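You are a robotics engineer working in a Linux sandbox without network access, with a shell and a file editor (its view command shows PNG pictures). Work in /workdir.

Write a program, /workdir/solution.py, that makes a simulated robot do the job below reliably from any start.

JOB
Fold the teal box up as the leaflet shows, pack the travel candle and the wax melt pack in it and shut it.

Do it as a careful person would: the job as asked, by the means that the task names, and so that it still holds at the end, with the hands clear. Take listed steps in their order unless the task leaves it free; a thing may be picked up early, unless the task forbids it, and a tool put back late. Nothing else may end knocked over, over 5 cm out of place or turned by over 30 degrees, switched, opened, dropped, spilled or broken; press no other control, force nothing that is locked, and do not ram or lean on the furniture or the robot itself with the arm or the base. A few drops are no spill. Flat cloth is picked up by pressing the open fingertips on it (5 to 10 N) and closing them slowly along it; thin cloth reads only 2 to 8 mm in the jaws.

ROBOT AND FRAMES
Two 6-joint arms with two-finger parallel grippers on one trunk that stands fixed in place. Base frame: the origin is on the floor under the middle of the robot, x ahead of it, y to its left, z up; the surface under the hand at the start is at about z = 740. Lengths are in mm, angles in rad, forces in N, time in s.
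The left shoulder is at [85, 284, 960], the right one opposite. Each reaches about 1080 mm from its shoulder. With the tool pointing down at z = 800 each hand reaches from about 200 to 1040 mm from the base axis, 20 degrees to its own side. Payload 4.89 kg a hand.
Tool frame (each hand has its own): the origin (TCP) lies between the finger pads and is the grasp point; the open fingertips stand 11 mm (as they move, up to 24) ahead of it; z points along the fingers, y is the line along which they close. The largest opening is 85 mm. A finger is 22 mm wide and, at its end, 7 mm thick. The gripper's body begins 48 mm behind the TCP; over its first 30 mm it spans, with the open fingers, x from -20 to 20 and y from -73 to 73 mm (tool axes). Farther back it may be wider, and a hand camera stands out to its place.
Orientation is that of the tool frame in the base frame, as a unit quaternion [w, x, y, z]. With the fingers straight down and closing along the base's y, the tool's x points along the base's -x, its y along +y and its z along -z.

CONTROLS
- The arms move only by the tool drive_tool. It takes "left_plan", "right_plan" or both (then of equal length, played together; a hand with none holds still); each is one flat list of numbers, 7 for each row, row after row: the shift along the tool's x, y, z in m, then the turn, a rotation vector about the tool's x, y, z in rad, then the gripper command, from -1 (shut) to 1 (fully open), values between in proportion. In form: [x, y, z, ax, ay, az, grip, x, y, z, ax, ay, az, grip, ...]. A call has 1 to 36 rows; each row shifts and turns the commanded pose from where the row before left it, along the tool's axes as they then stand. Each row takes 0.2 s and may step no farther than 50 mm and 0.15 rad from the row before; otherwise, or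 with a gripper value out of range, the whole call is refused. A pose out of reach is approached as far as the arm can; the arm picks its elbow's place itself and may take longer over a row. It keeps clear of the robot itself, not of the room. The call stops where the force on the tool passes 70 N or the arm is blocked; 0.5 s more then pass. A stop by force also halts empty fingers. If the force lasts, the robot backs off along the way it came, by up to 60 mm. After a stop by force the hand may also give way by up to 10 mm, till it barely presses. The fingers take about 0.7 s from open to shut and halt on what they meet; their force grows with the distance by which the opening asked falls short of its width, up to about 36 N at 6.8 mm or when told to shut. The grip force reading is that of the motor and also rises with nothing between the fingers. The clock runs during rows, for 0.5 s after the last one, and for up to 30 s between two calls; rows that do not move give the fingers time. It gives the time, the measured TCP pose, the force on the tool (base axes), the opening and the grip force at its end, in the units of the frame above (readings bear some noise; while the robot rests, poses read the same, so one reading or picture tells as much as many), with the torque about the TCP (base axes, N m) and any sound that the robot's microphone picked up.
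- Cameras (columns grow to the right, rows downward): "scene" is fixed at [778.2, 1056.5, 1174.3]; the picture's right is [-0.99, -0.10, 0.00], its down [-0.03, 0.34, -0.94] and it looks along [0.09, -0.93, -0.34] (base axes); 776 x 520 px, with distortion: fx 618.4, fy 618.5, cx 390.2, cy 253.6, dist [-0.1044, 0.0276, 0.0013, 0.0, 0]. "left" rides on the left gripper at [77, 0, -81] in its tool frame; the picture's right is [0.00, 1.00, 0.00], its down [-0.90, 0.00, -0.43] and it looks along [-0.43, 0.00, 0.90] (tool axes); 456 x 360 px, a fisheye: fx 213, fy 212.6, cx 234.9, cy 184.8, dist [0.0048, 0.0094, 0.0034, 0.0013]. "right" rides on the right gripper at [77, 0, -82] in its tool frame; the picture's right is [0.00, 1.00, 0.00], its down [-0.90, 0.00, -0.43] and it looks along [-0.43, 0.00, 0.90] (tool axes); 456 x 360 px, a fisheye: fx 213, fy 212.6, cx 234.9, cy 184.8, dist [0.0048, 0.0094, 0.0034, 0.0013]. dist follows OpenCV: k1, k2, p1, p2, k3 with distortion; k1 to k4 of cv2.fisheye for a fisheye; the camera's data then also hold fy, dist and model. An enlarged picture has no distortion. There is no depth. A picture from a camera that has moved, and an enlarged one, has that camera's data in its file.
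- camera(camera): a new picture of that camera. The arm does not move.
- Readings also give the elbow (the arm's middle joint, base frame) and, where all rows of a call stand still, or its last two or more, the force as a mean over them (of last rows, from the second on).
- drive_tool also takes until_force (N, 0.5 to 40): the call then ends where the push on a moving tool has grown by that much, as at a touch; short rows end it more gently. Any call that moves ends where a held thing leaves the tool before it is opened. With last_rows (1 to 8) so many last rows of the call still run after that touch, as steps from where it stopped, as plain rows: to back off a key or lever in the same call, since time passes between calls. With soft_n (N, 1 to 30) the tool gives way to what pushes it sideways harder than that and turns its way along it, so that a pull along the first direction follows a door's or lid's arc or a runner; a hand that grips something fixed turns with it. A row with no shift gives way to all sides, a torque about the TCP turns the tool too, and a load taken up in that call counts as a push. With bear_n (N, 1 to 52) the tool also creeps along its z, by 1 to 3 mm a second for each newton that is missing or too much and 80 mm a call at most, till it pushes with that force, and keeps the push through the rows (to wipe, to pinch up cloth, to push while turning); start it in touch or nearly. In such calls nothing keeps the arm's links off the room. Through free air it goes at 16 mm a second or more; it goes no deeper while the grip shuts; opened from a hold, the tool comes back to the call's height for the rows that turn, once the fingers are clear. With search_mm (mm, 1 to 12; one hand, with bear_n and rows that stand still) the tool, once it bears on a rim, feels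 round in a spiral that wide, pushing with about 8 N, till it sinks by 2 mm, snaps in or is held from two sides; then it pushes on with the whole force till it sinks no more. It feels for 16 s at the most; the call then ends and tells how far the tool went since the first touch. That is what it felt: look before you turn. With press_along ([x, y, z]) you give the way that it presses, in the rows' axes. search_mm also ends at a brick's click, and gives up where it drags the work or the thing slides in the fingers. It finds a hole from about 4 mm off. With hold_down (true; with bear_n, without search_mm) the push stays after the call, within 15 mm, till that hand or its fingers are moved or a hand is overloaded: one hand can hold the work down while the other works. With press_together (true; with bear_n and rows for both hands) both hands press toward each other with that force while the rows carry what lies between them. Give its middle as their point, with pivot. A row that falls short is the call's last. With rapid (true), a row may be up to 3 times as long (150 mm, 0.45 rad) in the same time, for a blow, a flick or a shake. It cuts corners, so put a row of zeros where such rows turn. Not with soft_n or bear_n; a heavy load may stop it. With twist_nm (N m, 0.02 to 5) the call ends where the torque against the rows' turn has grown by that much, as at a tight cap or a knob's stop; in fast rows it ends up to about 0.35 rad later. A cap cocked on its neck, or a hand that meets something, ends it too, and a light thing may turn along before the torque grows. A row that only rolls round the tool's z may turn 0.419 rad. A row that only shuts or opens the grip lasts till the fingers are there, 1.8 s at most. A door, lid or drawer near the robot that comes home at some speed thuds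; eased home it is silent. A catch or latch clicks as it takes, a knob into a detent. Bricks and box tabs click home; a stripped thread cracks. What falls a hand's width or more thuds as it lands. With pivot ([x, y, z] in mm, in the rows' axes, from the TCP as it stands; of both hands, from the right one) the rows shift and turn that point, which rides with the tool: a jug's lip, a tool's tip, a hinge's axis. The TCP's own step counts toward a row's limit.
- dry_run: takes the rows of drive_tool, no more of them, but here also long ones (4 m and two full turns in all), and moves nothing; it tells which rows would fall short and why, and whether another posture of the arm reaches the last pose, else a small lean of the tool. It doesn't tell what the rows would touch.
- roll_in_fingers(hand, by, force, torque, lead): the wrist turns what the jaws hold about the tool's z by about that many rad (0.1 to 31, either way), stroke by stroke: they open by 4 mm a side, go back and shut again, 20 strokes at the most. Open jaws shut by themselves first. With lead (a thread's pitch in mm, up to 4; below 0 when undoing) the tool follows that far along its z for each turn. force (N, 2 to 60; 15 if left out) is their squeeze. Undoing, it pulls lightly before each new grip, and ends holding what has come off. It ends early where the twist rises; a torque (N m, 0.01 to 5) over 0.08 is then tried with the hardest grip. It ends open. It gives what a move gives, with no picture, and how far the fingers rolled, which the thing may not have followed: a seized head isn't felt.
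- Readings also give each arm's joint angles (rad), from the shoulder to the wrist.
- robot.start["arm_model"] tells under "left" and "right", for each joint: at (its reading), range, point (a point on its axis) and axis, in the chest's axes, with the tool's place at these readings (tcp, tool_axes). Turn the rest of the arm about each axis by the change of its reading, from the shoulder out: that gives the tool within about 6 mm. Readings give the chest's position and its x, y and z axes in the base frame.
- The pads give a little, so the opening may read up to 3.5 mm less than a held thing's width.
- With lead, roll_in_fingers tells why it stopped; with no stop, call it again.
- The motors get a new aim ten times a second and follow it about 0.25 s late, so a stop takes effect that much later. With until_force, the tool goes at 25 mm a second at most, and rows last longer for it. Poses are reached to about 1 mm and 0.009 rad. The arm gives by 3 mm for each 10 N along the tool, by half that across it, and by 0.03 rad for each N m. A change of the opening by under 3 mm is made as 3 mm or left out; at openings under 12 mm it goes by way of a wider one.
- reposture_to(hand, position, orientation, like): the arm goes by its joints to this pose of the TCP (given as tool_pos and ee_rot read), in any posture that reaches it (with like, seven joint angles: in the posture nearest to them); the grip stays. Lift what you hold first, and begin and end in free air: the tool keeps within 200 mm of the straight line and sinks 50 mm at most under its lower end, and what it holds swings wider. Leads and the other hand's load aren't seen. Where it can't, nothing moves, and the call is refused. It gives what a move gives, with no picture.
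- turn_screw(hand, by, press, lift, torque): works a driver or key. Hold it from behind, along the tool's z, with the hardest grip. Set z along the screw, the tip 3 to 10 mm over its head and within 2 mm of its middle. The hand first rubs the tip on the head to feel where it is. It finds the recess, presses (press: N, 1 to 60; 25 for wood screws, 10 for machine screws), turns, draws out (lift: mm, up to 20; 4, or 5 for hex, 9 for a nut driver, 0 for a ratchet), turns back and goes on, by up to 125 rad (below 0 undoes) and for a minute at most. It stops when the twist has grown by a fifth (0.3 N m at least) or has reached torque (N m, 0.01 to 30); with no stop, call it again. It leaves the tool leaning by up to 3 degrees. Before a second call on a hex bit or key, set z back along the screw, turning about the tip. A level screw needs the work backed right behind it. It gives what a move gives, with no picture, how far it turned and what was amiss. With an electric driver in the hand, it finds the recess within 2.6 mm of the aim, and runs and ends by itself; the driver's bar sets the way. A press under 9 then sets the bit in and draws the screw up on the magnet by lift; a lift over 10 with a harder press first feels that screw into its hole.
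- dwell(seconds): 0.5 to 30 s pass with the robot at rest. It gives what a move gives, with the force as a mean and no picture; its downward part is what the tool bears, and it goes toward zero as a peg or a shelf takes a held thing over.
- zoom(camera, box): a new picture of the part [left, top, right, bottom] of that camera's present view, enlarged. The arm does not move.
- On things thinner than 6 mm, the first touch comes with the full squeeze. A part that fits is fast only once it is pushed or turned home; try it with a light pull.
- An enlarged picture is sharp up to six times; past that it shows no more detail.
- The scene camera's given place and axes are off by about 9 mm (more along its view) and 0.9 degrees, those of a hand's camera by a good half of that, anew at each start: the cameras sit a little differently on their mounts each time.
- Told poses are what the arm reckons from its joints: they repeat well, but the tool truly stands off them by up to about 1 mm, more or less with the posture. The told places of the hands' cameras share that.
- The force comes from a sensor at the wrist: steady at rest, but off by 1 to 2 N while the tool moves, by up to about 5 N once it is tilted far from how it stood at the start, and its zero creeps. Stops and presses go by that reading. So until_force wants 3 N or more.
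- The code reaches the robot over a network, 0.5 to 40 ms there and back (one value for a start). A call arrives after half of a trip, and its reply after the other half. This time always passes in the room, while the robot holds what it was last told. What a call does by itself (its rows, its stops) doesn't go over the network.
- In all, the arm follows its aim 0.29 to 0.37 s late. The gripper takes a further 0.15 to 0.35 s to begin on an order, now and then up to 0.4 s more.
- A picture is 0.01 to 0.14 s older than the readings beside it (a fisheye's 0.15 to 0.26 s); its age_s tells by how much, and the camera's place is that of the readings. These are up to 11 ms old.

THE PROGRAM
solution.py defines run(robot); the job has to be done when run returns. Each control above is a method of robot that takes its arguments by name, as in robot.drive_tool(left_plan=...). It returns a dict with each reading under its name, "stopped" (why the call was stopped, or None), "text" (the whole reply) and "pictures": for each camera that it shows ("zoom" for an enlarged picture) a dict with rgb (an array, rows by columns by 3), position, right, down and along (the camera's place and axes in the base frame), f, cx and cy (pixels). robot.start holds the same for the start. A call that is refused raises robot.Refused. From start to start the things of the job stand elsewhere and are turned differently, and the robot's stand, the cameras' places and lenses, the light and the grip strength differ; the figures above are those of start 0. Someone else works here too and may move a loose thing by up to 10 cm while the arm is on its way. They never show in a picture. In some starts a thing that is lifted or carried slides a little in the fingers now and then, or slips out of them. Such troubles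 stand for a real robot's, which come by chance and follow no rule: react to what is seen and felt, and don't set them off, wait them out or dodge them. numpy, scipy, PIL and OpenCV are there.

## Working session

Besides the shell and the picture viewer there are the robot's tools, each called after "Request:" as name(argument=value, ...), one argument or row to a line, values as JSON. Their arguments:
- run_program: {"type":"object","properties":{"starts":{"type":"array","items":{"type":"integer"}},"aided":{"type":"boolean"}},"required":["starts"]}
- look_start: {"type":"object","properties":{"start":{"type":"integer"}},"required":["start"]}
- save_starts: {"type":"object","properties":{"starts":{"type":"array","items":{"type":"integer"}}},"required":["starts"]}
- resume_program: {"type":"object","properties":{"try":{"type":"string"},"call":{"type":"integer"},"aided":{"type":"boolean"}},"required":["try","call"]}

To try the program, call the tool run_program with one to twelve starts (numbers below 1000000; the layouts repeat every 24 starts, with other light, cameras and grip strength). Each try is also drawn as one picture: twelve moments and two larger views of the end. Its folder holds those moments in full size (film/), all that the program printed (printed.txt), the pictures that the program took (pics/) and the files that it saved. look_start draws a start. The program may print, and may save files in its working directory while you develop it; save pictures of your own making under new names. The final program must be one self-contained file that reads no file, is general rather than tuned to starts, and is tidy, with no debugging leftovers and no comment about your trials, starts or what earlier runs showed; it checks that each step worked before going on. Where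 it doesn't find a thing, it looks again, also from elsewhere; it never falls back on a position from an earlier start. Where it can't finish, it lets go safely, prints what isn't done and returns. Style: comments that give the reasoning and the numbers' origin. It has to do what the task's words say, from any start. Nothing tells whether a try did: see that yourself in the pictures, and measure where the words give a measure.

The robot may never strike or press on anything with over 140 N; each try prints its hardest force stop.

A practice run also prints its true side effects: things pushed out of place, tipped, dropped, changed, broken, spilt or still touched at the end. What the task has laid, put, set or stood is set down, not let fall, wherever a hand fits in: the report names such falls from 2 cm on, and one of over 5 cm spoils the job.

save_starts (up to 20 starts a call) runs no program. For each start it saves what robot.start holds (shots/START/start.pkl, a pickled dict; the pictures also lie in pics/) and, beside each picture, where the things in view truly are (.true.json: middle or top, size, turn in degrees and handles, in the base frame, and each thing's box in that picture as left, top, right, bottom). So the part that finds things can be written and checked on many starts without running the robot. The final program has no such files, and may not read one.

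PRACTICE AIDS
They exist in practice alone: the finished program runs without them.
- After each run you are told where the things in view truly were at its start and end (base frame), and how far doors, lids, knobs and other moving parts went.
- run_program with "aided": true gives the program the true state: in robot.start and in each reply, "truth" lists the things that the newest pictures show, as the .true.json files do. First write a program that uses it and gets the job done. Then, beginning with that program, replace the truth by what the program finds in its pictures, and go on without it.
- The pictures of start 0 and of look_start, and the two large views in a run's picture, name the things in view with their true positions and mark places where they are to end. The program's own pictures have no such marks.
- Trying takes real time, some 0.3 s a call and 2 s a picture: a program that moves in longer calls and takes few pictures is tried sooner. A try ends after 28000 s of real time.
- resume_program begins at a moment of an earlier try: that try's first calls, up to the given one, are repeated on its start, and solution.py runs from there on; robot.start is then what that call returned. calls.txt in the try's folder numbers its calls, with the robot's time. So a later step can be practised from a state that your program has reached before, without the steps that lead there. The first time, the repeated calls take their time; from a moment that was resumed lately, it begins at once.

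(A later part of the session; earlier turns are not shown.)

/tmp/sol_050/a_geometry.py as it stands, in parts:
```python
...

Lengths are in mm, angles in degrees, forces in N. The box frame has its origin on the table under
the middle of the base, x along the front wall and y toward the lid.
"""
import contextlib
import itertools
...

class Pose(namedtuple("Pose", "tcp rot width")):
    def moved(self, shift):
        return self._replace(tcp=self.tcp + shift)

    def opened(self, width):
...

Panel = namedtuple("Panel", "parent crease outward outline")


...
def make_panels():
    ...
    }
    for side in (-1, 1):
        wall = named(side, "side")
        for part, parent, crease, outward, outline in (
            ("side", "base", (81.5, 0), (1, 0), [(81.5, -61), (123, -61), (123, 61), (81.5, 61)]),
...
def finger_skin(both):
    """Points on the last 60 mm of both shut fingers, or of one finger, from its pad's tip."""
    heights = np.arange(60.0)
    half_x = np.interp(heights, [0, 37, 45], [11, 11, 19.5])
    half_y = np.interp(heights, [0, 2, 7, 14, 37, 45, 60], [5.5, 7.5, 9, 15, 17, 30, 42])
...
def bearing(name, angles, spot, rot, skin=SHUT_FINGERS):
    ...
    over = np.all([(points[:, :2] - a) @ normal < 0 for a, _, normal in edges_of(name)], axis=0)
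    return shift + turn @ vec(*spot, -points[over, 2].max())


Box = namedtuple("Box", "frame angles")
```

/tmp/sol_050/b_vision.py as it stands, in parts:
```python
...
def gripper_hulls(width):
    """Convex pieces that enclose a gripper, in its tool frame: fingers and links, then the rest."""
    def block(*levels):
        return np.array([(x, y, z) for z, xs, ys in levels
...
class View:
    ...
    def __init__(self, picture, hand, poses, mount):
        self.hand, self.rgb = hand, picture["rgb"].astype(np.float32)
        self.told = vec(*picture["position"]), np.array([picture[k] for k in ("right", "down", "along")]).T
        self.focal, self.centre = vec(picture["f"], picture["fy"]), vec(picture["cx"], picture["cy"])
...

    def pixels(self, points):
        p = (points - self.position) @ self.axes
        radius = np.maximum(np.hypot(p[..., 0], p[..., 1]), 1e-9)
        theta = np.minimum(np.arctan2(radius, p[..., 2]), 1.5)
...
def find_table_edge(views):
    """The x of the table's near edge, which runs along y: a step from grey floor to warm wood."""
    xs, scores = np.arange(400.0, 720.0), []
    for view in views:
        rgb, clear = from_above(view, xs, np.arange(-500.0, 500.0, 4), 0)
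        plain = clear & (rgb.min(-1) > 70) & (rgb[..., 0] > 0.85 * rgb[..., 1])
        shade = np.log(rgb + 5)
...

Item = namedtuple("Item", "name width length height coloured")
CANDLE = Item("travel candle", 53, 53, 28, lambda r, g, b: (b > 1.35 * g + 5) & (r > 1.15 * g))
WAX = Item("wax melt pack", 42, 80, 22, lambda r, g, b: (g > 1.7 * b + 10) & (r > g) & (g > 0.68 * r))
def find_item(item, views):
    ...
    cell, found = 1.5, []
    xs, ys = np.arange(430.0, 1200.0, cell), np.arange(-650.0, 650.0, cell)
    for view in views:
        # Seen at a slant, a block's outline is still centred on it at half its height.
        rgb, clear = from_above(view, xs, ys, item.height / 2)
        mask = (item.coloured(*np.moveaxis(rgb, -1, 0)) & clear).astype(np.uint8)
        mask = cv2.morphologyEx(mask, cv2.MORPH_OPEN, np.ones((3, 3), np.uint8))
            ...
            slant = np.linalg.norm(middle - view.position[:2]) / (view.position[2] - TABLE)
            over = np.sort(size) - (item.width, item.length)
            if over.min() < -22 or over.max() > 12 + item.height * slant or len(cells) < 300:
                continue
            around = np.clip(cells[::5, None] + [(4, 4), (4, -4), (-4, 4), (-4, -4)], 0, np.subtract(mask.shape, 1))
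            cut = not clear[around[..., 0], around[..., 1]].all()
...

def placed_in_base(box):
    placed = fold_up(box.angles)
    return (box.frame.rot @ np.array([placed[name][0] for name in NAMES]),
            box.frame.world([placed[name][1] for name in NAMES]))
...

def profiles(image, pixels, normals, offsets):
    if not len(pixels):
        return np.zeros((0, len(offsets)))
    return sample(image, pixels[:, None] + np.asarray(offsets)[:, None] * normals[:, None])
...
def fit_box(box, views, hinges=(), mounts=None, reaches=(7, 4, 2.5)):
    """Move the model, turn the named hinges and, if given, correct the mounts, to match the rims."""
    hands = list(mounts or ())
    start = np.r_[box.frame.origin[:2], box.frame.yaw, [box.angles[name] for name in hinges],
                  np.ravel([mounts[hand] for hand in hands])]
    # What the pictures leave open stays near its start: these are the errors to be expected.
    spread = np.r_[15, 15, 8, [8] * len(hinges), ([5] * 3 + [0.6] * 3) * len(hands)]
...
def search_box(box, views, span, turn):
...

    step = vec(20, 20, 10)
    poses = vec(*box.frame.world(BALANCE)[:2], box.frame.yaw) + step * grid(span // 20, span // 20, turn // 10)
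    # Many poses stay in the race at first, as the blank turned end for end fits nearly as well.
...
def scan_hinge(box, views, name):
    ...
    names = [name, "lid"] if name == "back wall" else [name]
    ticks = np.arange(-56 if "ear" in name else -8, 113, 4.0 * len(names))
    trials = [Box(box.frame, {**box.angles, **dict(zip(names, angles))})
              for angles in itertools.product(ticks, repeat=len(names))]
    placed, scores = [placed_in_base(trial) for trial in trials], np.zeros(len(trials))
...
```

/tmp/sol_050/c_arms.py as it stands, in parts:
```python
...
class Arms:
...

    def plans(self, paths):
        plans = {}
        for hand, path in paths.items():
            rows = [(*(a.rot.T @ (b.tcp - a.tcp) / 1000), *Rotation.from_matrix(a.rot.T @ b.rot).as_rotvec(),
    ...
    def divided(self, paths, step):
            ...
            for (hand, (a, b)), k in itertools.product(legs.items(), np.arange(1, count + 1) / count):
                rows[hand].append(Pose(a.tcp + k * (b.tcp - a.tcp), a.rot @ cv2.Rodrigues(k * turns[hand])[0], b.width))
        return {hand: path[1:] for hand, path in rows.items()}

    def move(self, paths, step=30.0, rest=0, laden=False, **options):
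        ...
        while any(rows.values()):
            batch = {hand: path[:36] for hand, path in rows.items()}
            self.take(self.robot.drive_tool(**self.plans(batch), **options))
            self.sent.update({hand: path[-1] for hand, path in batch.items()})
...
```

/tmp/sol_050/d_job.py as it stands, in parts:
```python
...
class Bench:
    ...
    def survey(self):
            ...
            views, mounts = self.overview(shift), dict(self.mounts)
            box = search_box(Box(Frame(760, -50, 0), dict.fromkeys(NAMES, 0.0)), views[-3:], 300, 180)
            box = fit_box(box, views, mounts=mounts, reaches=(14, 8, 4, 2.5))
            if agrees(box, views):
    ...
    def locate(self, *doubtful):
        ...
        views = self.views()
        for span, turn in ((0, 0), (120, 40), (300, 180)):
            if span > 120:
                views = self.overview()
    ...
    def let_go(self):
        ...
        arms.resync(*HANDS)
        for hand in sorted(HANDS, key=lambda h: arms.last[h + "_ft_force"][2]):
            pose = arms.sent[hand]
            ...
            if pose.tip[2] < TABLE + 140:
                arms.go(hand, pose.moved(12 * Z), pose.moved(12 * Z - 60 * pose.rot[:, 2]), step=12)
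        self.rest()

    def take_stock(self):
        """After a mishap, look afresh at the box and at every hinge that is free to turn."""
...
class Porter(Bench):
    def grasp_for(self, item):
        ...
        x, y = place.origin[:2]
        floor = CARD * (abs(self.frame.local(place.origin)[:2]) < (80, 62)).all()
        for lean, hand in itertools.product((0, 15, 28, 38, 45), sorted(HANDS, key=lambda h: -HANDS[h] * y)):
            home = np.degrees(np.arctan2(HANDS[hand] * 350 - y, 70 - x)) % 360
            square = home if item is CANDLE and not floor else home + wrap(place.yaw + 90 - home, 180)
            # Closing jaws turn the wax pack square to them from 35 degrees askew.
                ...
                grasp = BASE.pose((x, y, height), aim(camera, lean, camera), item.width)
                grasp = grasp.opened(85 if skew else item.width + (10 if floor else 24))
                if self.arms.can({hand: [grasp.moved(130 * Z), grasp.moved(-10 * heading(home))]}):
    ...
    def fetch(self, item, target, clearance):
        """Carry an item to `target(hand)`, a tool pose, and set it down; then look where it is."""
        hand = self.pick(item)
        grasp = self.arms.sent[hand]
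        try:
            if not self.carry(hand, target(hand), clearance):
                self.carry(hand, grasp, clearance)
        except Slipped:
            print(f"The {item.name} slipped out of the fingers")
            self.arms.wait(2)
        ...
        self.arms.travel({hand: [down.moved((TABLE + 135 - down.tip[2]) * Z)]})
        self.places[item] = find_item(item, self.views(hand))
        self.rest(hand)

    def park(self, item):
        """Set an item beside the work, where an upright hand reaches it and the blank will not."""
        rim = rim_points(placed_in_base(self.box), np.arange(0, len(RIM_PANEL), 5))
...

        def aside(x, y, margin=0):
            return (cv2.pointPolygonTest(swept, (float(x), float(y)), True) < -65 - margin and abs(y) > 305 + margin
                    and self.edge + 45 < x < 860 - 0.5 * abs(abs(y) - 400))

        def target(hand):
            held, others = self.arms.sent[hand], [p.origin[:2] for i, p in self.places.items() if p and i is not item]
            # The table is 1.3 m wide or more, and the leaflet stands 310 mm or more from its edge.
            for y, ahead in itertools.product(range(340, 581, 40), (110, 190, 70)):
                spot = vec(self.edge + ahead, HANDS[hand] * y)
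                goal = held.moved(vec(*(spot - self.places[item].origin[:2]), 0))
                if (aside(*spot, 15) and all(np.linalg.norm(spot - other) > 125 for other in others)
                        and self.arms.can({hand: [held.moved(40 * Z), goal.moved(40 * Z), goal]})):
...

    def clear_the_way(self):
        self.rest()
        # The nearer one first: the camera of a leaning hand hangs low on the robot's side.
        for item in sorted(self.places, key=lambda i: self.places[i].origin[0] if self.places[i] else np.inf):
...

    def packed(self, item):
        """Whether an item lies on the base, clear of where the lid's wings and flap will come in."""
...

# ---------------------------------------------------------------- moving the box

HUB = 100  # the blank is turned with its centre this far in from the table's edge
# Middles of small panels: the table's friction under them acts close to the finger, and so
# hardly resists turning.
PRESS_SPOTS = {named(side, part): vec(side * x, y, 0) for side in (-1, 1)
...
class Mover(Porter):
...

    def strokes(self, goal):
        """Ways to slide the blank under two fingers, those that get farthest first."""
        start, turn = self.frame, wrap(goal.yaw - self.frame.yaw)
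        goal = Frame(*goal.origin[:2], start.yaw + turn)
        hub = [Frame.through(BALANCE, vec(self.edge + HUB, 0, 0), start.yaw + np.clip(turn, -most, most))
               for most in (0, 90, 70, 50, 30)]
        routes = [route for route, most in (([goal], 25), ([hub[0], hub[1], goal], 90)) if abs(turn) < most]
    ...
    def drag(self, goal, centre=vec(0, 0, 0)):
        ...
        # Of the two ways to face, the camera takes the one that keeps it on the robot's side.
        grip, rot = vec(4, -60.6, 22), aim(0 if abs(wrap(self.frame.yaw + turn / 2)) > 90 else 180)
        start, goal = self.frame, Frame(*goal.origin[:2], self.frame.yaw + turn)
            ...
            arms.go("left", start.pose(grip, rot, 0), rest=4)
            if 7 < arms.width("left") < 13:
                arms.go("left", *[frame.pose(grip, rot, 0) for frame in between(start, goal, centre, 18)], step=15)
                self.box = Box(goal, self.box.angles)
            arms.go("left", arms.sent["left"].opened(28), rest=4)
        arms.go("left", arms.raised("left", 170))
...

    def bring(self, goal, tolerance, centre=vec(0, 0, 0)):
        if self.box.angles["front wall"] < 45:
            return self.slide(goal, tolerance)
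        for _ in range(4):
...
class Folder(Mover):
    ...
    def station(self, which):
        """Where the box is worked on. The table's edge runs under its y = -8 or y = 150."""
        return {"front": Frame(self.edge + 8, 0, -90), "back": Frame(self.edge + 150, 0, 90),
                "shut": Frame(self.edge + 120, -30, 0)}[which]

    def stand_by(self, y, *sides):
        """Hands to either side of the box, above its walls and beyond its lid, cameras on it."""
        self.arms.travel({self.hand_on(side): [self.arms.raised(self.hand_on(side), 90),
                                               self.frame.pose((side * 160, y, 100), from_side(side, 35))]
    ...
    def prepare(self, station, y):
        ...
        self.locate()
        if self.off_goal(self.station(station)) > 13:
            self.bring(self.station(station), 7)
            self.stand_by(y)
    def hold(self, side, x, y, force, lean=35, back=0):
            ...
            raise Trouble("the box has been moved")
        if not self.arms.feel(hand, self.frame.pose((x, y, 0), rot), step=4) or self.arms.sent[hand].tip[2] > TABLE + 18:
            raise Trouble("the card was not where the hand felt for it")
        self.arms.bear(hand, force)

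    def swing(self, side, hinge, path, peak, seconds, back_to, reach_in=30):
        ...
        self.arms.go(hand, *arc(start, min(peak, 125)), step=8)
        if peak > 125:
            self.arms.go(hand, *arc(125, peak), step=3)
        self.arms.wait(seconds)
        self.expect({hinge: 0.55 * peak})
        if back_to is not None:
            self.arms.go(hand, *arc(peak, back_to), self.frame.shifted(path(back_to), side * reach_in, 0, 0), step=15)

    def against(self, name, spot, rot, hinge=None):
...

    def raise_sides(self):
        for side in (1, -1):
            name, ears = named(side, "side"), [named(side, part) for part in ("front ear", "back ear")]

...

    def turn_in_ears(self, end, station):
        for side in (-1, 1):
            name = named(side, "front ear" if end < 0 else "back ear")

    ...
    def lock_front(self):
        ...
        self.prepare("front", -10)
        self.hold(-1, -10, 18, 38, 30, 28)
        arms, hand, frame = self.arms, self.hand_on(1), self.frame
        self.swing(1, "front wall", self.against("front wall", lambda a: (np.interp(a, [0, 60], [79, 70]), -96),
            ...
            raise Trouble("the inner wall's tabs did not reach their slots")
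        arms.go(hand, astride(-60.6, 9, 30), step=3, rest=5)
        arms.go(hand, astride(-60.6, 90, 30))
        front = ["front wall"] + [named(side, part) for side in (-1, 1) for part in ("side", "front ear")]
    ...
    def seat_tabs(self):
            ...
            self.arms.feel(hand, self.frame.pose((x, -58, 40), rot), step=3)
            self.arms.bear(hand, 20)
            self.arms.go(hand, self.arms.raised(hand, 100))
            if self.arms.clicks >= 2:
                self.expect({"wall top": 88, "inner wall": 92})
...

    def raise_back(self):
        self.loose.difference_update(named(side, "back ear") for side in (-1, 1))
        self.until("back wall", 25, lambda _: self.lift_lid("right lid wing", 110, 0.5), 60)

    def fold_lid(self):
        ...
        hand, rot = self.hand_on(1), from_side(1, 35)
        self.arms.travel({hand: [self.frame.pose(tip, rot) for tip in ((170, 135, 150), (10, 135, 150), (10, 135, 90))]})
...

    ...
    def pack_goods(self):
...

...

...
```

```bash
cd /workdir; python3 - <<'EOF'
import re
def sub(fn, old, new):
    s=open(fn).read(); assert s.count(old)==1,(fn,old,s.count(old)); open(fn,'w').write(s.replace(old,new))
B='sol/b_vision.py'; D='sol/d_job.py'
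sub(B,'''        # Seen at a slant, a block's outline is still centred on it at half its height.
        rgb, clear = from_above(view, xs, ys, item.height / 2)
''','''        # The lit top shows the colour best, and only a strip of the shaded flank adds to it.
        rgb, clear = from_above(view, xs, ys, 0.8 * item.height)
''')
sub(D,'''        floor = CARD * (abs(self.frame.local(place.origin)[:2]) < (80, 62)).all()
''','''        room = (80, 62) - abs(self.frame.local(place.origin)[:2])  # to the walls, if it lies in the box
        floor = CARD * (room > 0).all()
        # Between walls, the round candle is taken the way in which they leave the fingers more room.
        across = place.yaw if item is WAX else self.frame.yaw + 90 * room.argmax()
''')
sub(D,'''home + wrap(place.yaw + 90 - home, 180)''','''home + wrap(across + 90 - home, 180)''')
sub(D,'''        """Carry an item to `target(hand)`, a tool pose, and set it down; then look where it is."""
        hand = self.pick(item)
        grasp = self.arms.sent[hand]
        try:
            if not self.carry(hand, target(hand), clearance):
                self.carry(hand, grasp, clearance)
        except Slipped:
''','''        """Carry an item to `target(hand)`, a tool pose, and look where it is then. True if set down."""
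        hand = self.pick(item)
        grasp, set_down = self.arms.sent[hand], True
        try:
            if not self.carry(hand, target(hand), clearance):
                self.carry(hand, grasp, clearance)
        except Slipped:
            set_down = False
''')
sub(D,'''        self.places[item] = find_item(item, self.views(hand))
        self.rest(hand)

    def park''','''        self.places[item] = find_item(item, self.views(hand))
        self.rest(hand)
        return set_down

    def park''')
sub(D,'''            # The table is 1.3 m wide or more, and the leaflet stands 310 mm or more from its edge.
''','''            # A strip along the near edge: in easy reach, and well short of the leaflet at the back.
''')
s=open(D).read()
a=s.index('    def packed(self, item):'); b=s.index('# ---------------------------------------------------------------- moving the box')
s=s[:a]+'''    def packed_on(self, item):
        """The side of the box (-1 or 1) on which an item lies clear of the lid's wings and flap, else 0."""
        place = self.places[item]
        if not place:
            return 0
        outline = [place.world((x * item.width / 2, y * item.length / 2, 0)) for x in (-1, 1) for y in (-1, 1)]
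        if item is CANDLE:
            outline = [place.origin + item.width / 2 * heading(self.frame.yaw + a) for a in range(0, 360, 90)]
        x, y, _ = self.frame.local(np.array(outline)).T
        # The wings come in at x = +-75 and the flap at y = -50; the back ears stand at y = 58.
        clear = abs(x).max() < 73 and -49 < y.min() and y.max() < 58
        # Two middles that are 25 mm out on either side are too far apart for one to lie on the other.
        return int(np.sign(x.mean())) if clear and abs(x.mean()) > 25 else 0

    def look_in(self):
        """Look for the goods from straight over the base, where no wall hides any of it."""
        self.rest()
        self.arms.travel({"left": [self.frame.pose((0, -50, 140), aim(90))]}, step=40)
        views = self.views("left")
        for item in self.places:
            seen = find_item(item, views)
            if seen or self.packed_on(item):
                self.places[item] = seen
        self.rest("left")

    def pack(self, item, other):
        """The candle goes to one side, the wax pack lengthwise to the other, with a finger's room between."""
        def target(hand):
            held = self.arms.sent[hand]
            side = -self.packed_on(other) or (1 if self.hand_on(1) == hand else -1)
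            # The candle is held front to back, the wax pack from side to side.
            x, camera = (38, 180 + 90 * HANDS[hand] - self.frame.yaw) if item is CANDLE else (34, 90)
            height = CARD + held.opened(item.width).tip[2] - TABLE
            return self.frame.pose((side * x, 2, height), aim(camera), item.width).opened(held.width)

        # What has slipped is taken up again and set down properly, even if it fell into the box.
        for _ in range(4):
            self.park(item)
            if self.fetch(item, target, 58):  # the walls are 44 mm high
                return
        raise Trouble(f"the {item.name} keeps slipping")


'''+s[b:]
open(D,'w').write(s)
sub(D,'''        self.prepare("back", 30)
        self.rest()
        for item, other in ((CANDLE, WAX), (WAX, CANDLE)):
            self.pack(item, other)
''','''        """Pack one item after the other, until a look into the box shows them side by side."""
        for _ in range(7):
            self.prepare("back", 30)
            self.look_in()
            candle, wax = self.packed_on(CANDLE), self.packed_on(WAX)
            if candle * wax < 0:
                return
            self.pack(*((WAX, CANDLE) if candle else (CANDLE, WAX)))
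        raise Trouble("the goods do not lie side by side in the box")
''')
sub(D,'''                arms.go("left", *[frame.pose(grip, rot, 0) for frame in between(start, goal, centre, 18)], step=15)
                self.box = Box(goal, self.box.angles)
''','''                path = [frame.pose(grip, rot, 0) for frame in between(start, goal, centre, 18)]
                with contextlib.suppress(Slipped):
                    arms.go("left", *path, step=15, laden=True)
                # The box has come as far as the hand has.
                x, y, _ = arms.sent["left"].rot @ rot.T @ X
                frame = Frame.through(grip, arms.sent["left"].tip, np.degrees(np.arctan2(y, x)))
                self.box = Box(frame, self.box.angles)
''')
sub(D,'''            self.until(name, 86, lambda''','''            self.until(name, 83, lambda''')
sub(D,'''            self.arms.bear(hand, 20)
            self.arms.go(hand, self.arms.raised(hand, 100))
''','''            self.arms.bear(hand, 24)
            self.arms.wait(2)
            self.arms.go(hand, self.arms.raised(hand, 100))
''')
EOF
grep -n "packed(" sol/*.py; dev/build.sh; echo ok
```

```text
ok
```

```bash
cd /workdir; python3 - <<'EOF'
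def sub(fn, old, new):
    s=open(fn).read(); assert s.count(old)==1,(fn,old,s.count(old)); open(fn,'w').write(s.replace(old,new))
A='sol/a_geometry.py'; B='sol/b_vision.py'; C='sol/c_arms.py'; D='sol/d_job.py'

sub(D,'''        # The wings come in at x = +-75 and the flap at y = -50; the back ears stand at y = 58.
        clear = abs(x).max() < 73 and -49 < y.min() and y.max() < 58
''','''        # The wings come in at x = +-75 and the flap at y = -52; the back ears stand at y = 59.
        clear = abs(x).max() < 73 and -47 < y.min() and y.max() < 55
''')
sub(D,'''        for item in self.places:
            seen = find_item(item, views)
            if seen or self.packed_on(item):
                self.places[item] = seen
''','''        for item, place in self.places.items():
            seen = find_item(item, views)
            # What has been put aside, over 300 mm away, was seen better from above itself.
            if any(p and np.linalg.norm(p.origin - self.frame.origin) < 250 for p in (place, seen)):
                self.places[item] = seen
''')

# ---------------- geometry
sub(A,'''Lengths are in mm, angles in degrees, forces in N. The box frame has its origin on the table under
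the middle of the base, x along the front wall and y toward the lid.
''','''Lengths are in mm, angles in degrees, forces in N. The box frame has its origin on the table under
the middle of the base, x along the front wall and y toward the lid. Places on the box are given in
it, and follow from the panels' outlines in `make_panels` and the finger's size (22 by 7 mm).
''')
sub(A,'''class Pose(namedtuple("Pose", "tcp rot width")):
''','''class Pose(namedtuple("Pose", "tcp rot width")):
    """A tool's place and axes in the base frame, and the opening of its jaws."""

''')
sub(A,'''    heights = np.arange(60.0)
''','''    # The pads are 37 mm long and their backs taper to the tip; the wider knuckles follow.
    heights = np.arange(60.0)
''')
sub(A,'''Panel = namedtuple("Panel", "parent crease outward outline")
''','''# A panel turns against its parent about the line through `crease` that is square to `outward`.
Panel = namedtuple("Panel", "parent crease outward outline")
Box = namedtuple("Box", "frame angles")
''')
sub(A,'''    return shift + turn @ vec(*spot, -points[over, 2].max())


Box = namedtuple("Box", "frame angles")
''','''    return shift + turn @ vec(*spot, -points[over, 2].max())
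''')

# ---------------- vision
sub(B,'''    """Convex pieces that enclose a gripper, in its tool frame: fingers and links, then the rest."""
''','''    """Convex pieces that enclose a gripper, in its tool frame: fingers and links, then wrist and camera.

    The sizes are those of the robot's description and of its pictures, rounded up.
    """
''')
sub(B,'''    def pixels(self, points):
''','''    def pixels(self, points):
        """OpenCV's fisheye model, cut off at 1.5 rad from the axis, well outside the lens's field."""
''')
sub(B,'''    xs, scores = np.arange(400.0, 720.0), []
    for view in views:
        rgb, clear = from_above(view, xs, np.arange(-500.0, 500.0, 4), 0)
        plain =''','''    xs, scores = np.arange(400.0, 720.0), []  # where an edge leaves the arms room to work at it
    for view in views:
        rgb, clear = from_above(view, xs, np.arange(-500.0, 500.0, 4), 0)
        # Dark things and the teal card are left out; the median along y drops what else lies there.
        plain =''')
sub(B,'''Item = namedtuple("Item", "name width length height coloured")
''','''# Sizes measured in pictures. The candle is purple and the wax pack yellow; ratios of the colour
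# channels tell them from wood, card and robot whatever the brightness.
Item = namedtuple("Item", "name width length height coloured")
''')
sub(B,'''    xs, ys = np.arange(430.0, 1200.0, cell), np.arange(-650.0, 650.0, cell)
''','''    xs, ys = np.arange(430.0, 1200.0, cell), np.arange(-650.0, 650.0, cell)  # all that the arms reach
''')
sub(B,'''            over = np.sort(size) - (item.width, item.length)
''','''            # A finger may hide 22 mm of it; blur and, at a slant, its flank add to it.
            over = np.sort(size) - (item.width, item.length)
''')
sub(B,'''            around = np.clip(''','''            # A patch that runs up to a hidden part may be cut short, and ranks behind whole ones.
            around = np.clip(''')
sub(B,'''def placed_in_base(box):
''','''def placed_in_base(box):
    """The panels' rotations and shifts into the base frame, as two arrays."""
''')
sub(B,'''def profiles(image, pixels, normals, offsets):
''','''def profiles(image, pixels, normals, offsets):
    """An image's values along short lines across the rims."""
''')
sub(B,'''    """Move the model, turn the named hinges and, if given, correct the mounts, to match the rims."""
''','''    """Move the model, turn the named hinges and, if given, correct the mounts, to match the rims.

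    Rims are matched anew for each of the `reaches` (pixels), which narrow down to the blur's width.
    """
''')
sub(B,'''    step = vec(20, 20, 10)
''','''    step = vec(20, 20, 10)  # half the width of the narrow panels, and a turn that moves them as far
''')
sub(B,'''    ticks = np.arange(-56 if''','''    # A crease springs back from flat on itself to under 112 degrees; only the ears get bent backward.
    ticks = np.arange(-56 if''')

# ---------------- arms
sub(C,'''    def plans(self, paths):
''','''    def plans(self, paths):
        """The drive's arguments for these poses: steps in m and rad, and the 85 mm opening as -1 to 1."""
''')
sub(C,'''path[:36] for hand, path in rows.items()}
''','''path[:36] for hand, path in rows.items()}  # as many as a call takes
''')
sub(C,'''                rows[hand].append(Pose(a.tcp + k * (b.tcp - a.tcp), a.rot @ cv2.Rodrigues(k * turns[hand])[0], b.width))
''','''                rot = a.rot @ cv2.Rodrigues(k * turns[hand])[0]
                rows[hand].append(Pose(a.tcp + k * (b.tcp - a.tcp), rot, b.width))
''')

# ---------------- job
sub(D,'''            box = search_box(Box(Frame(760, -50, 0), dict.fromkeys(NAMES, 0.0)), views[-3:], 300, 180)
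''','''            # The search spans all that the hands reach on the table in front of the robot.
            box = search_box(Box(Frame(760, -50, 0), dict.fromkeys(NAMES, 0.0)), views[-3:], 300, 180)
''')
sub(D,'''        for span, turn in ((0, 0), (120, 40), (300, 180)):
''','''        for span, turn in ((0, 0), (120, 40), (300, 180)):  # in place, moved by someone, anywhere
''')
sub(D,'''                grasp = grasp.opened(85 if skew''','''                # 5 mm to spare on each side between the walls, 12 on the open table.
                grasp = grasp.opened(85 if skew''')
sub(D,'''        def aside(x, y, margin=0):
''','''        def aside(x, y, margin=0):
            """Half an item (45 mm) and more from the blank's way, and beside the hands at work on it."""
''')
sub(D,'''                if (aside(*spot, 15) and all(''','''                # At 125 mm from the other item, the open jaws pass it.
                if (aside(*spot, 15) and all(''')
sub(D,'''    def clear_the_way(self):
''','''    def clear_the_way(self):
        """Put both items where the sliding blank cannot sweep them off the table."""
''')
sub(D,'''    def strokes(self, goal):
        """Ways to slide the blank under two fingers, those that get farthest first."""
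''','''    def strokes(self, goal):
        """Ways to slide the blank under two fingers, those that get farthest first.

        Large turns are made at the hub, where the blank's centre is safely over the table.
        """
''')
sub(D,'''            if 7 < arms.width("left") < 13:
''','''            if 7 < arms.width("left") < 13:  # wall, ear and inner wall are 9.8 mm together
''')
sub(D,'''        grip, rot = vec(4, -60.6, 22), aim(''','''        grip, rot = vec(4, FRONT, 22), aim(''')
sub(D,'''HUB = 100  # the blank is turned with its centre this far in from the table's edge
''','''HUB = 100      # the blank is turned with its centre this far in from the table's edge
FRONT = -60.6  # y of the middle of the finished double front wall
''')
sub(D,'''astride(-60.6, 9, 30)''','''astride(FRONT, 9, 30)''')
sub(D,'''astride(-60.6, 90, 30)''','''astride(FRONT, 90, 30)''')
sub(D,'''    def bring(self, goal, tolerance, centre=vec(0, 0, 0)):
''','''    def bring(self, goal, tolerance, centre=vec(0, 0, 0)):
        """Move the box to a goal: under two fingers while it is flat, by its front wall once that stands."""
''')
sub(D,'''        """Where the box is worked on. The table's edge runs under its y = -8 or y = 150."""
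''','''        """Where the box is worked on.

        At "front" the table's edge runs under its y = -8: the sides' front halves and the front wall
        hang over it. At "back" it runs under y = 150, and the wings and the flap hang over. At "shut"
        the lid is to the robot's left, so that one hand stands behind the box and one before it.
        """
''')
sub(D,'''        if self.off_goal(self.station(station)) > 13:
''','''        if self.off_goal(self.station(station)) > 13:  # the room that the fingers have at the table's edge
''')
sub(D,'''        if not self.arms.feel(hand, self.frame.pose((x, y, 0), rot), step=4) or self.arms.sent[hand].tip[2] > TABLE + 18:
            raise Trouble("the card was not where the hand felt for it")
''','''        met = self.arms.feel(hand, self.frame.pose((x, y, 0), rot), step=4)
        if not met or self.arms.sent[hand].tip[2] > TABLE + 18:  # card and a leaning finger's corner make 10
            raise Trouble("the card was not where the hand felt for it")
''')
sub(D,'''        if peak > 125:
            self.arms.go(hand, *arc(125, peak), step=3)
''','''        if peak > 125:  # from here on the card stiffens, and is bent slowly
            self.arms.go(hand, *arc(125, peak), step=3)
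''')
sub(D,'''            self.arms.go(hand, *arc(peak, back_to), self.frame.shifted(path(back_to), side * reach_in, 0, 0), step=15)
''','''            outside = self.frame.shifted(path(back_to), side * reach_in, 0, 0)
            self.arms.go(hand, *arc(peak, back_to), outside, step=15)
''')
sub(D,'''    def raise_sides(self):
''','''    def raise_sides(self):
        """The sides must stand nearly upright by themselves, or the ears jam the front wall's roll."""
''')
sub(D,'''    def turn_in_ears(self, end, station):
''','''    def turn_in_ears(self, end, station):
        """Fold the front (-1) or back (1) ears in, far enough for that wall to rise past them."""
''')
sub(D,'''        self.hold(-1, -10, 18, 38, 30, 28)
''','''        self.hold(-1, -10, 18, 38, 30, 28)  # leaning back, its knuckles are out of the inner wall's sweep
''')
sub(D,'''            self.arms.bear(hand, 24)
''','''            self.arms.bear(hand, 24)  # enough to bend the wall top down level
''')
sub(D,'''    def raise_back(self):
''','''    def raise_back(self):
        """Crease the back wall. Nothing holds it up until the lid is shut, so it sinks halfway back."""
''')
sub(D,'''        self.arms.travel({hand: [self.frame.pose(tip, rot) for tip in ((170, 135, 150), (10, 135, 150), (10, 135, 90))]})
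''','''        over_lid = (170, 135, 150), (10, 135, 150), (10, 135, 90)
        self.arms.travel({hand: [self.frame.pose(tip, rot) for tip in over_lid]})
''')
sub(D,'''            self.swing(side, name, self.against(name, spot, lambda a: from_side(side, 45, back)), peak, seconds, back_to, 35)
''','''            path = self.against(name, spot, lambda a: from_side(side, 45, back))
            self.swing(side, name, path, peak, seconds, back_to, 35)
''')
sub(D,'''        for side in (-1, 1):
            name = named(side, "lid wing")
''','''        # The wings have to enter between the sides unguided, and so to stand square by themselves.
        for side in (-1, 1):
            name = named(side, "lid wing")
''')
sub(D,'''        arms, frame, span = self.arms, self.frame, 55.0
        hinge = vec(0, 64, 42.8)
''','''        arms, frame = self.arms, self.frame
        hinge = vec(0, 64, 42.8)  # the lid's crease, with the back wall upright
        span = 55.0  # the left jaws' opening: one finger bears on the lid, one keeps the back wall up
''')
sub(D,'''        def pushing(tip):
''','''        def pushing(tip):
            """The pose that puts the left hand's forward finger at this place."""
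''')
sub(D,'''        def raising(gap):
            along, up = along_lid(gap)
''','''        def raising(gap):
            """That finger on the lid, which meets the finger's 7 mm back while it is steeper than the jaws."""
            along, up = along_lid(gap)
''')
sub(D,'''        def on_flap(gap, bend):
''','''        def on_flap(gap, bend):
            """The y and z of the flap's outer face, 9 mm short of its edge."""
''')
sub(D,'''        behind = pushing(vec(0, 215, 78))
''','''        # The right hand stands before the front wall as a stop, and the left brings the lid over.
        behind = pushing(vec(0, 215, 78))
''')
sub(D,'''        bend = self.box.angles["lid flap"] - 10
''','''        # With the lid 30 degrees open, the right hand bends the flap in past square.
        bend = self.box.angles["lid flap"] - 10
''')
sub(D,'''        if self.box.angles["back wall"] + self.box.angles["lid"] < 170:
''','''        if self.box.angles["back wall"] + self.box.angles["lid"] < 170:  # 180 is level
''')
sub(D,'''STEPS = (
''','''# The folds come in the leaflet's order.
STEPS = (
''')
sub(D,'''def run(robot):
''','''def run(robot):
    """Do the steps in turn; if one cannot be done, say what is left."""
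''')
EOF
awk 'length>120{print FILENAME": "FNR": "length}' sol/*.py; dev/build.sh; wc -l solution.py; python3 -m pyflakes solution.py 2>&1 | head; grep -n -i "trial\|start [0-9]\|run 0\|debug\|truth" solution.py
```

```text
sol/d_job.py: 519: 121
1386 solution.py
python3.13: No module named pyflakes
518:    trials = [Box(box.frame, {**box.angles, **dict(zip(names, angles))})
520:    placed, scores = [placed_in_base(trial) for trial in trials], np.zeros(len(trials))
527:    return trials[scores.argmax()]
```

```bash
cd /workdir; sed -n 519p sol/d_job.py; python3 - <<'EOF'
import re
s=open('sol/b_vision.py').read()
s=s.replace('for trial in trials','for guess in guesses').replace('placed_in_base(trial)','placed_in_base(guess)').replace('    trials = [Box','    guesses = [Box').replace('len(trials)','len(guesses)').replace('return trials[','return guesses[').replace('''              for angles in itertools.product(ticks''','''               for angles in itertools.product(ticks''')
open('sol/b_vision.py','w').write(s)
s=open('sol/d_job.py').read()
old='''            self.swing(side, name, self.against(
                    name, lambda a: (side * np.interp(a, [40, 110, 150], [96, 104, 99]), end * 98),
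                    lambda a: from_side(side, np.interp(a, [90, 150], [20, 5]), end * 20)), 159 + 4 * attempt, 3, 50, 10)
'''
new='''            path = self.against(name, lambda a: (side * np.interp(a, [40, 110, 150], [96, 104, 99]), end * 98),
                                    lambda a: from_side(side, np.interp(a, [90, 150], [20, 5]), end * 20))
                self.swing(side, name, path, 159 + 4 * attempt, 3, 50, 10)
'''
assert s.count(old)==1; s=s.replace(old,new); open('sol/d_job.py','w').write(s)
EOF
awk 'length>120{print FILENAME": "FNR": "length}' sol/*.py; grep -n "trial" sol/*.py; dev/build.sh
cat > /tmp/crash.py <<'EOF'
import sys,pickle,warnings,time
sys.path.insert(0,'/workdir')
import solution as S, numpy as np, cv2
from scipy.spatial.transform import Rotation
st=pickle.load(open('/workdir/shots/0/start.pkl','rb'))
class Fake:
    class Refused(Exception): pass
    def __init__(s,mode):
        s.mode=mode; s.p={h:S.Pose(S.vec(600,sg*330,940),S.aim(180),85.) for h,sg in S.HANDS.items()}; s.start=s.reply(); s.n=0
    def reply(s,why=None):
        o={'stopped':why,'text':''}
        for h,p in s.p.items():
            x,y,z,w=Rotation.from_matrix(p.rot).as_quat(); o.update({h+'_tool_pos':p.tcp,h+'_ee_rot':[w,x,y,z],h+'_grip_width':p.width,h+'_ft_force':[0,0,0]})
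        return o
    def dry_run(s,**k): return {'text':''}
    def dwell(s,seconds): return s.reply()
    def drive_tool(s,**k):
        for h in S.HANDS:
            for r in np.reshape(k.get(h+'_plan',[]),(-1,7)):
                p=s.p[h]; s.p[h]=S.Pose(p.tcp+p.rot@r[:3]*1000,p.rot@cv2.Rodrigues(r[3:6])[0],(r[6]+1)*42.5)
        return s.reply()
    def camera(s,camera):
        pic=dict(st['pictures'][camera]); p=s.p[camera]
        pic['position']=p.tcp+p.rot@[77,0,-81]; pic['right']=p.rot@[0,1,0]; pic['down']=p.rot@[-.903,0,-.43]; pic['along']=p.rot@[-.43,0,.903]
        pic['rgb']={'black':pic['rgb']*0,'teal':pic['rgb']*0+np.uint8([20,140,140]),'noise':np.random.randint(0,255,pic['rgb'].shape,dtype=np.uint8)}[s.mode]
        return {'pictures':{camera:pic}}
for mode in ('black','teal','noise'):
    t=time.time(); print('==',mode); r=Fake(mode)
    if mode=='black': S.run(r)
    j=S.Folder(r); j.edge=560.; j.box=S.Box(S.Frame(568,0,-90),dict.fromkeys(S.NAMES,0.)); j.places={S.CANDLE:None,S.WAX:None}; j.loose={'left side','back wall','lid'}
    for f in (j.take_stock,j.clear_the_way,j.look_in,lambda:j.hold(1,0,0,10),j.lay_out):
        try: f(); print('  ok')
        except S.Trouble as e: print('  trouble',e)
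    # a box that no camera can see
    j.box=S.Box(S.Frame(-900,2000,0),j.box.angles)
    try: j.take_stock()
    except S.Trouble as e: print('  trouble',e)
    print(round(time.time()-t))
EOF
timeout 550 python3 /tmp/crash.py
```

```text
                    lambda a: from_side(side, np.interp(a, [90, 150], [20, 5]), end * 20)), 159 + 4 * attempt, 3, 50, 10)
== black
Could not find the box and the goods: the flat box was not foundTraceback (most recent call last):
  File "/workdir/solution.py", line 1370, in attempt
    step(job)
    ~~~~^^^^^
  File "/workdir/solution.py", line 692, in survey
    raise Trouble("the flat box was not found")
solution.Trouble: the flat box was not found

During handling of the above exception, another exception occurred:

Traceback (most recent call last):
  File "/tmp/crash.py", line 29, in <module>
    if mode=='black': S.run(r)
                      ~~~~~^^^
  File "/workdir/solution.py", line 1383, in run
    if not attempt(job, title, step):
           ~~~~~~~^^^^^^^^^^^^^^^^^^
  File "/workdir/solution.py", line 1375, in attempt
    job.let_go()
    ~~~~~~~~~~^^
  File "/workdir/solution.py", line 745, in let_go
    self.rest()
    ~~~~~~~~~^^
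  File "/workdir/solution.py", line 724, in rest
    homes = {hand: BASE.pose((self.edge + 60, HANDS[hand] * 330, 200), aim(180)) for hand in hands or HANDS}
                              ~~~~~~~~~~^~~~
TypeError: unsupported operand type(s) for +: 'NoneType' and 'int'
```

```bash
cd /workdir; python3 - <<'EOF'
s=open('sol/d_job.py').read()
old='''pose.moved(12 * Z - 60 * pose.rot[:, 2]), step=12)
        self.rest()
'''
new='''pose.moved(12 * Z - 60 * pose.rot[:, 2]), step=12)
        if self.box:  # until it is found, the hands stay high up anyway
            self.rest()
'''
assert s.count(old)==1; s=s.replace(old,new); open('sol/d_job.py','w').write(s)
EOF
dev/build.sh; timeout 570 python3 /tmp/crash.py
```

```text
== black
Could not find the box and the goods: the flat box was not found
Could not find the box and the goods: the flat box was not found
Could not find the box and the goods: the flat box was not found
Not done: find the box and the goods; put the goods aside; lay the blank over the table's edge; raise the sides; turn in the front ears; roll the front wall over; press its tabs home; turn in the back ears; raise the back wall; fold the lid's wings and flap; pack the candle and the wax melts; shut the lid
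  trouble the box is not to be seen in the shape it should have
  trouble the travel candle was not found
  ok
  trouble the box has been moved
  trouble the box has been moved
  trouble the box is not to be seen in the shape it should have
46
== teal
  trouble the box is not to be seen in the shape it should have
  trouble the travel candle was not found
  ok
  trouble the box has been moved
  trouble the box has been moved
  trouble the box is not to be seen in the shape it should have
33
== noise
  trouble the box is not to be seen in the shape it should have
  trouble the travel candle was not found
  ok
  trouble the box has been moved
  trouble the box has been moved
  trouble the box is not to be seen in the shape it should have
33/workdir/solution.py:699: RuntimeWarning: Mean of empty slice.
  return max(expected, fit_box(box, views, sorted(self.loose)), key=lambda fit: support(fit, views).mean())
numpy/_core/_methods.py:144: RuntimeWarning: invalid value encountered in scalar divide
  ret = ret.dtype.type(ret / rcount)
```

```bash
cd /workdir; cp /tmp/crash.py dev/crash.py; sed -i 's/Folder.fetch(s,\*a); s.itemrep()/r=Folder.fetch(s,*a); s.itemrep(); return r\n    def look_in(s):\n        Folder.look_in(s); s.itemrep()/' dev/dbg.py; dev/build.sh dbg 99 050_start49 6
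```

```text
resume call 208
```

Request:
resume_program(
  try="050_start49",
  call=208,
  aided=true,
)

```text
start 49: the program ran to its end; ended at 800 s after 222 calls; force stops 0; side effects: none; picture: runs/053_start49/film.png
truly, at the start (base frame, mm): teal box middle [758.0, 51.0, 741.0], turned 20.0 degrees; travel candle middle [919.0, 281.0, 754.0], turned -113.0 degrees; teal box inside top [758.0, 52.0, 743.0], turned 20.0 degrees; wax melt pack middle [1036.0, 7.0, 751.0], turned -150.0 degrees; teal box left front ear middle [693.0, -66.0, 741.0], turned to -0.0 degrees (shut 90.0, open 0.0); teal box lid flap middle [675.0, 275.0, 741.0], turned to 0.0 degrees (shut 90.0, open 0.0); teal box left lid wing middle [614.0, 175.0, 741.0], turned to 0.0 degrees (shut 90.0, open 0.0); teal box left side middle [663.0, 15.0, 741.0], turned to 0.0 degrees (shut 90.0, open 0.0); teal box lid middle [701.0, 205.0, 741.0], turned to -0.0 degrees (shut 90.0, open 0.0); teal box left back ear middle [634.0, 94.0, 741.0], turned to 0.0 degrees (shut 90.0, open 0.0); teal box inner wall middle [805.0, -73.0, 741.0], turned to 0.0 degrees (shut 90.0, open 0.0); teal box wall top middle [796.0, -51.0, 741.0], turned to -0.0 degrees (shut 90.0, open 0.0); teal box front wall middle [788.0, -29.0, 741.0], turned to -0.0 degrees (shut 90.0, open 0.0)
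truly, at the end (base frame, mm): teal box middle [700.0, -31.0, 741.0], turned 0.0 degrees; teal box inside top [700.0, -29.0, 743.0], turned 0.0 degrees; teal box wall top middle [700.0, -92.0, 783.0], turned to 90.1 degrees (shut 90.0, open 0.0); teal box front wall middle [700.0, -95.0, 762.0], turned to 89.3 degrees (shut 90.0, open 0.0); teal box lid flap middle [700.0, -84.0, 769.0], turned to 87.3 degrees (shut 90.0, open 0.0); teal box lid middle [700.0, -24.0, 784.0], turned to 91.7 degrees (shut 90.0, open 0.0); teal box left lid wing middle [623.0, -26.0, 769.0], turned to 92.8 degrees (shut 90.0, open 0.0); teal box left side middle [618.0, -31.0, 762.0], turned to 90.3 degrees (shut 90.0, open 0.0); teal box back wall middle [700.0, 34.0, 762.0], turned to 86.7 degrees (shut 90.0, open 0.0); teal box right side middle [781.0, -31.0, 762.0], turned to 90.6 degrees (shut 90.0, open 0.0)
truly, parts that move: teal box left front ear turns from 90 (shut) to 0 (open) degrees: -0 at the start, -59 to 155.5 on the way, 89.5 at the end; teal box lid flap turns from 90 (shut) to 0 (open) degrees: 0 at the start, 0 to 101.3 on the way, 87.3 at the end; teal box left lid wing turns from 90 (shut) to 0 (open) degrees: 0 at the start, 0 to 160.2 on the way, 92.8 at the end; teal box left side turns from 90 (shut) to 0 (open) degrees: 0 at the start, 0 to 154.7 on the way, 90.3 at the end; teal box lid turns from 90 (shut) to 0 (open) degrees: -0 at the start, -1.9 to 91.7 on the way, 91.7 at the end; teal box left back ear turns from 90 (shut) to 0 (open) degrees: 0 at the start, -59 to 153.9 on the way, 89.3 at the end; teal box inner wall turns from 90 (shut) to 0 (open) degrees: 0 at the start, 0 to 109.1 on the way, 88.9 at the end; teal box wall top turns from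 90 (shut) to 0 (open) degrees: -0 at the start, -0 to 98.5 on the way, 90.1 at the end
## 6 press its tabs home c208 t326 real0
c212 t330 loc (14,0,-90) sup0.97/492 err(0.8,0.9,0.4) LB-28 RB-32
c222 t354 loc (150,-2,90) sup0.96/516 err(-1.0,-0.9,-0.3) LB-28 RB-32
   c227 HEARD click, click
## 7 turn in the back ears c230 t369 real161
c245 t400 loc (151,-1,90) sup0.98/532 err(-0.3,-0.3,-0.2) LB88 RB-32 WT92[88] IW87[92]
c260 t433 loc (152,-2,90) sup0.98/522 err(-0.8,-0.6,-0.3) LB88 RB89 WT92[88] IW87[92]
## 8 raise the back wall c260 t433 real464
c276 t469 loc (153,-1,90) sup0.97/456 err(-0.4,-0.6,-0.4) WT92[88] BW41 LID1
## 9 fold the lid's wings and flap c276 t469 real628
c303 t534 loc (152,-2,90) sup0.99/587 err(-0.7,-0.4,-0.4) WT92[88] BW8 LID0 LW93[91]
c318 t566 loc (153,-2,90) sup0.99/615 err(-0.7,-0.6,-0.4) WT92[88] BW9 LID0 RW91
c332 t594 loc (153,-1,90) sup0.98/618 err(-0.5,-1.1,-0.3) WT92[88] BW10 LID0 FL56
c348 t633 loc (154,-1,89) sup0.96/512 err(-0.3,-1.0,-0.5) WT92[88] BW45 LID1 FL56[53]
## 10 pack the candle and the wax melts c348 t633 real1258
   c357 items tra[768.0, 380.0] err[2.0, -1.0] z14 wax[650.0, 418.0] err[1.0, -2.0],0 z11
   c363 picked travel candle left w52.8 F17.3 lean0
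   c370 items tra[731.0, 39.0] err[1.0, 3.0] z17 wax[650.0, 418.0] err[1.0, -2.0],0 z11
   c379 items tra[732.0, 38.0] err[2.0, 2.0] z17 wax[650.0, 418.0] err[1.0, -2.0],0 z11
   c385 picked wax melt pack left w41.6 F13.8 lean0
   c392 items tra[732.0, 38.0] err[2.0, 2.0] z17 wax[732.0, -36.0] err[2.0, -1.0],1 z14
   c401 items tra[732.0, 38.0] err[2.0, 2.0] z17 wax[731.0, -36.0] err[2.0, -1.0],-0 z14
## 11 shut the lid c401 t732 real1503
c415 t754 loc (121,-29,-0) sup0.94/400 err(0.0,0.6,-0.0) IW89[92] BW44[41] LID0[4] FL56[51]
c430 t800 loc (121,-31,-0) sup0.97/385 err(-0.2,-0.3,-0.1) IW89[92] BW87 LID92 FL87[90]
## done c430 t800 real1698
```

```bash
cd /workdir; dev/build.sh; grep -c "DEBUG" solution.py; md5sum solution.py; cp solution.py dev/old/final_v1.py
```

```text
0
bcffccdd08c207500139850384b0a22f  solution.py
```

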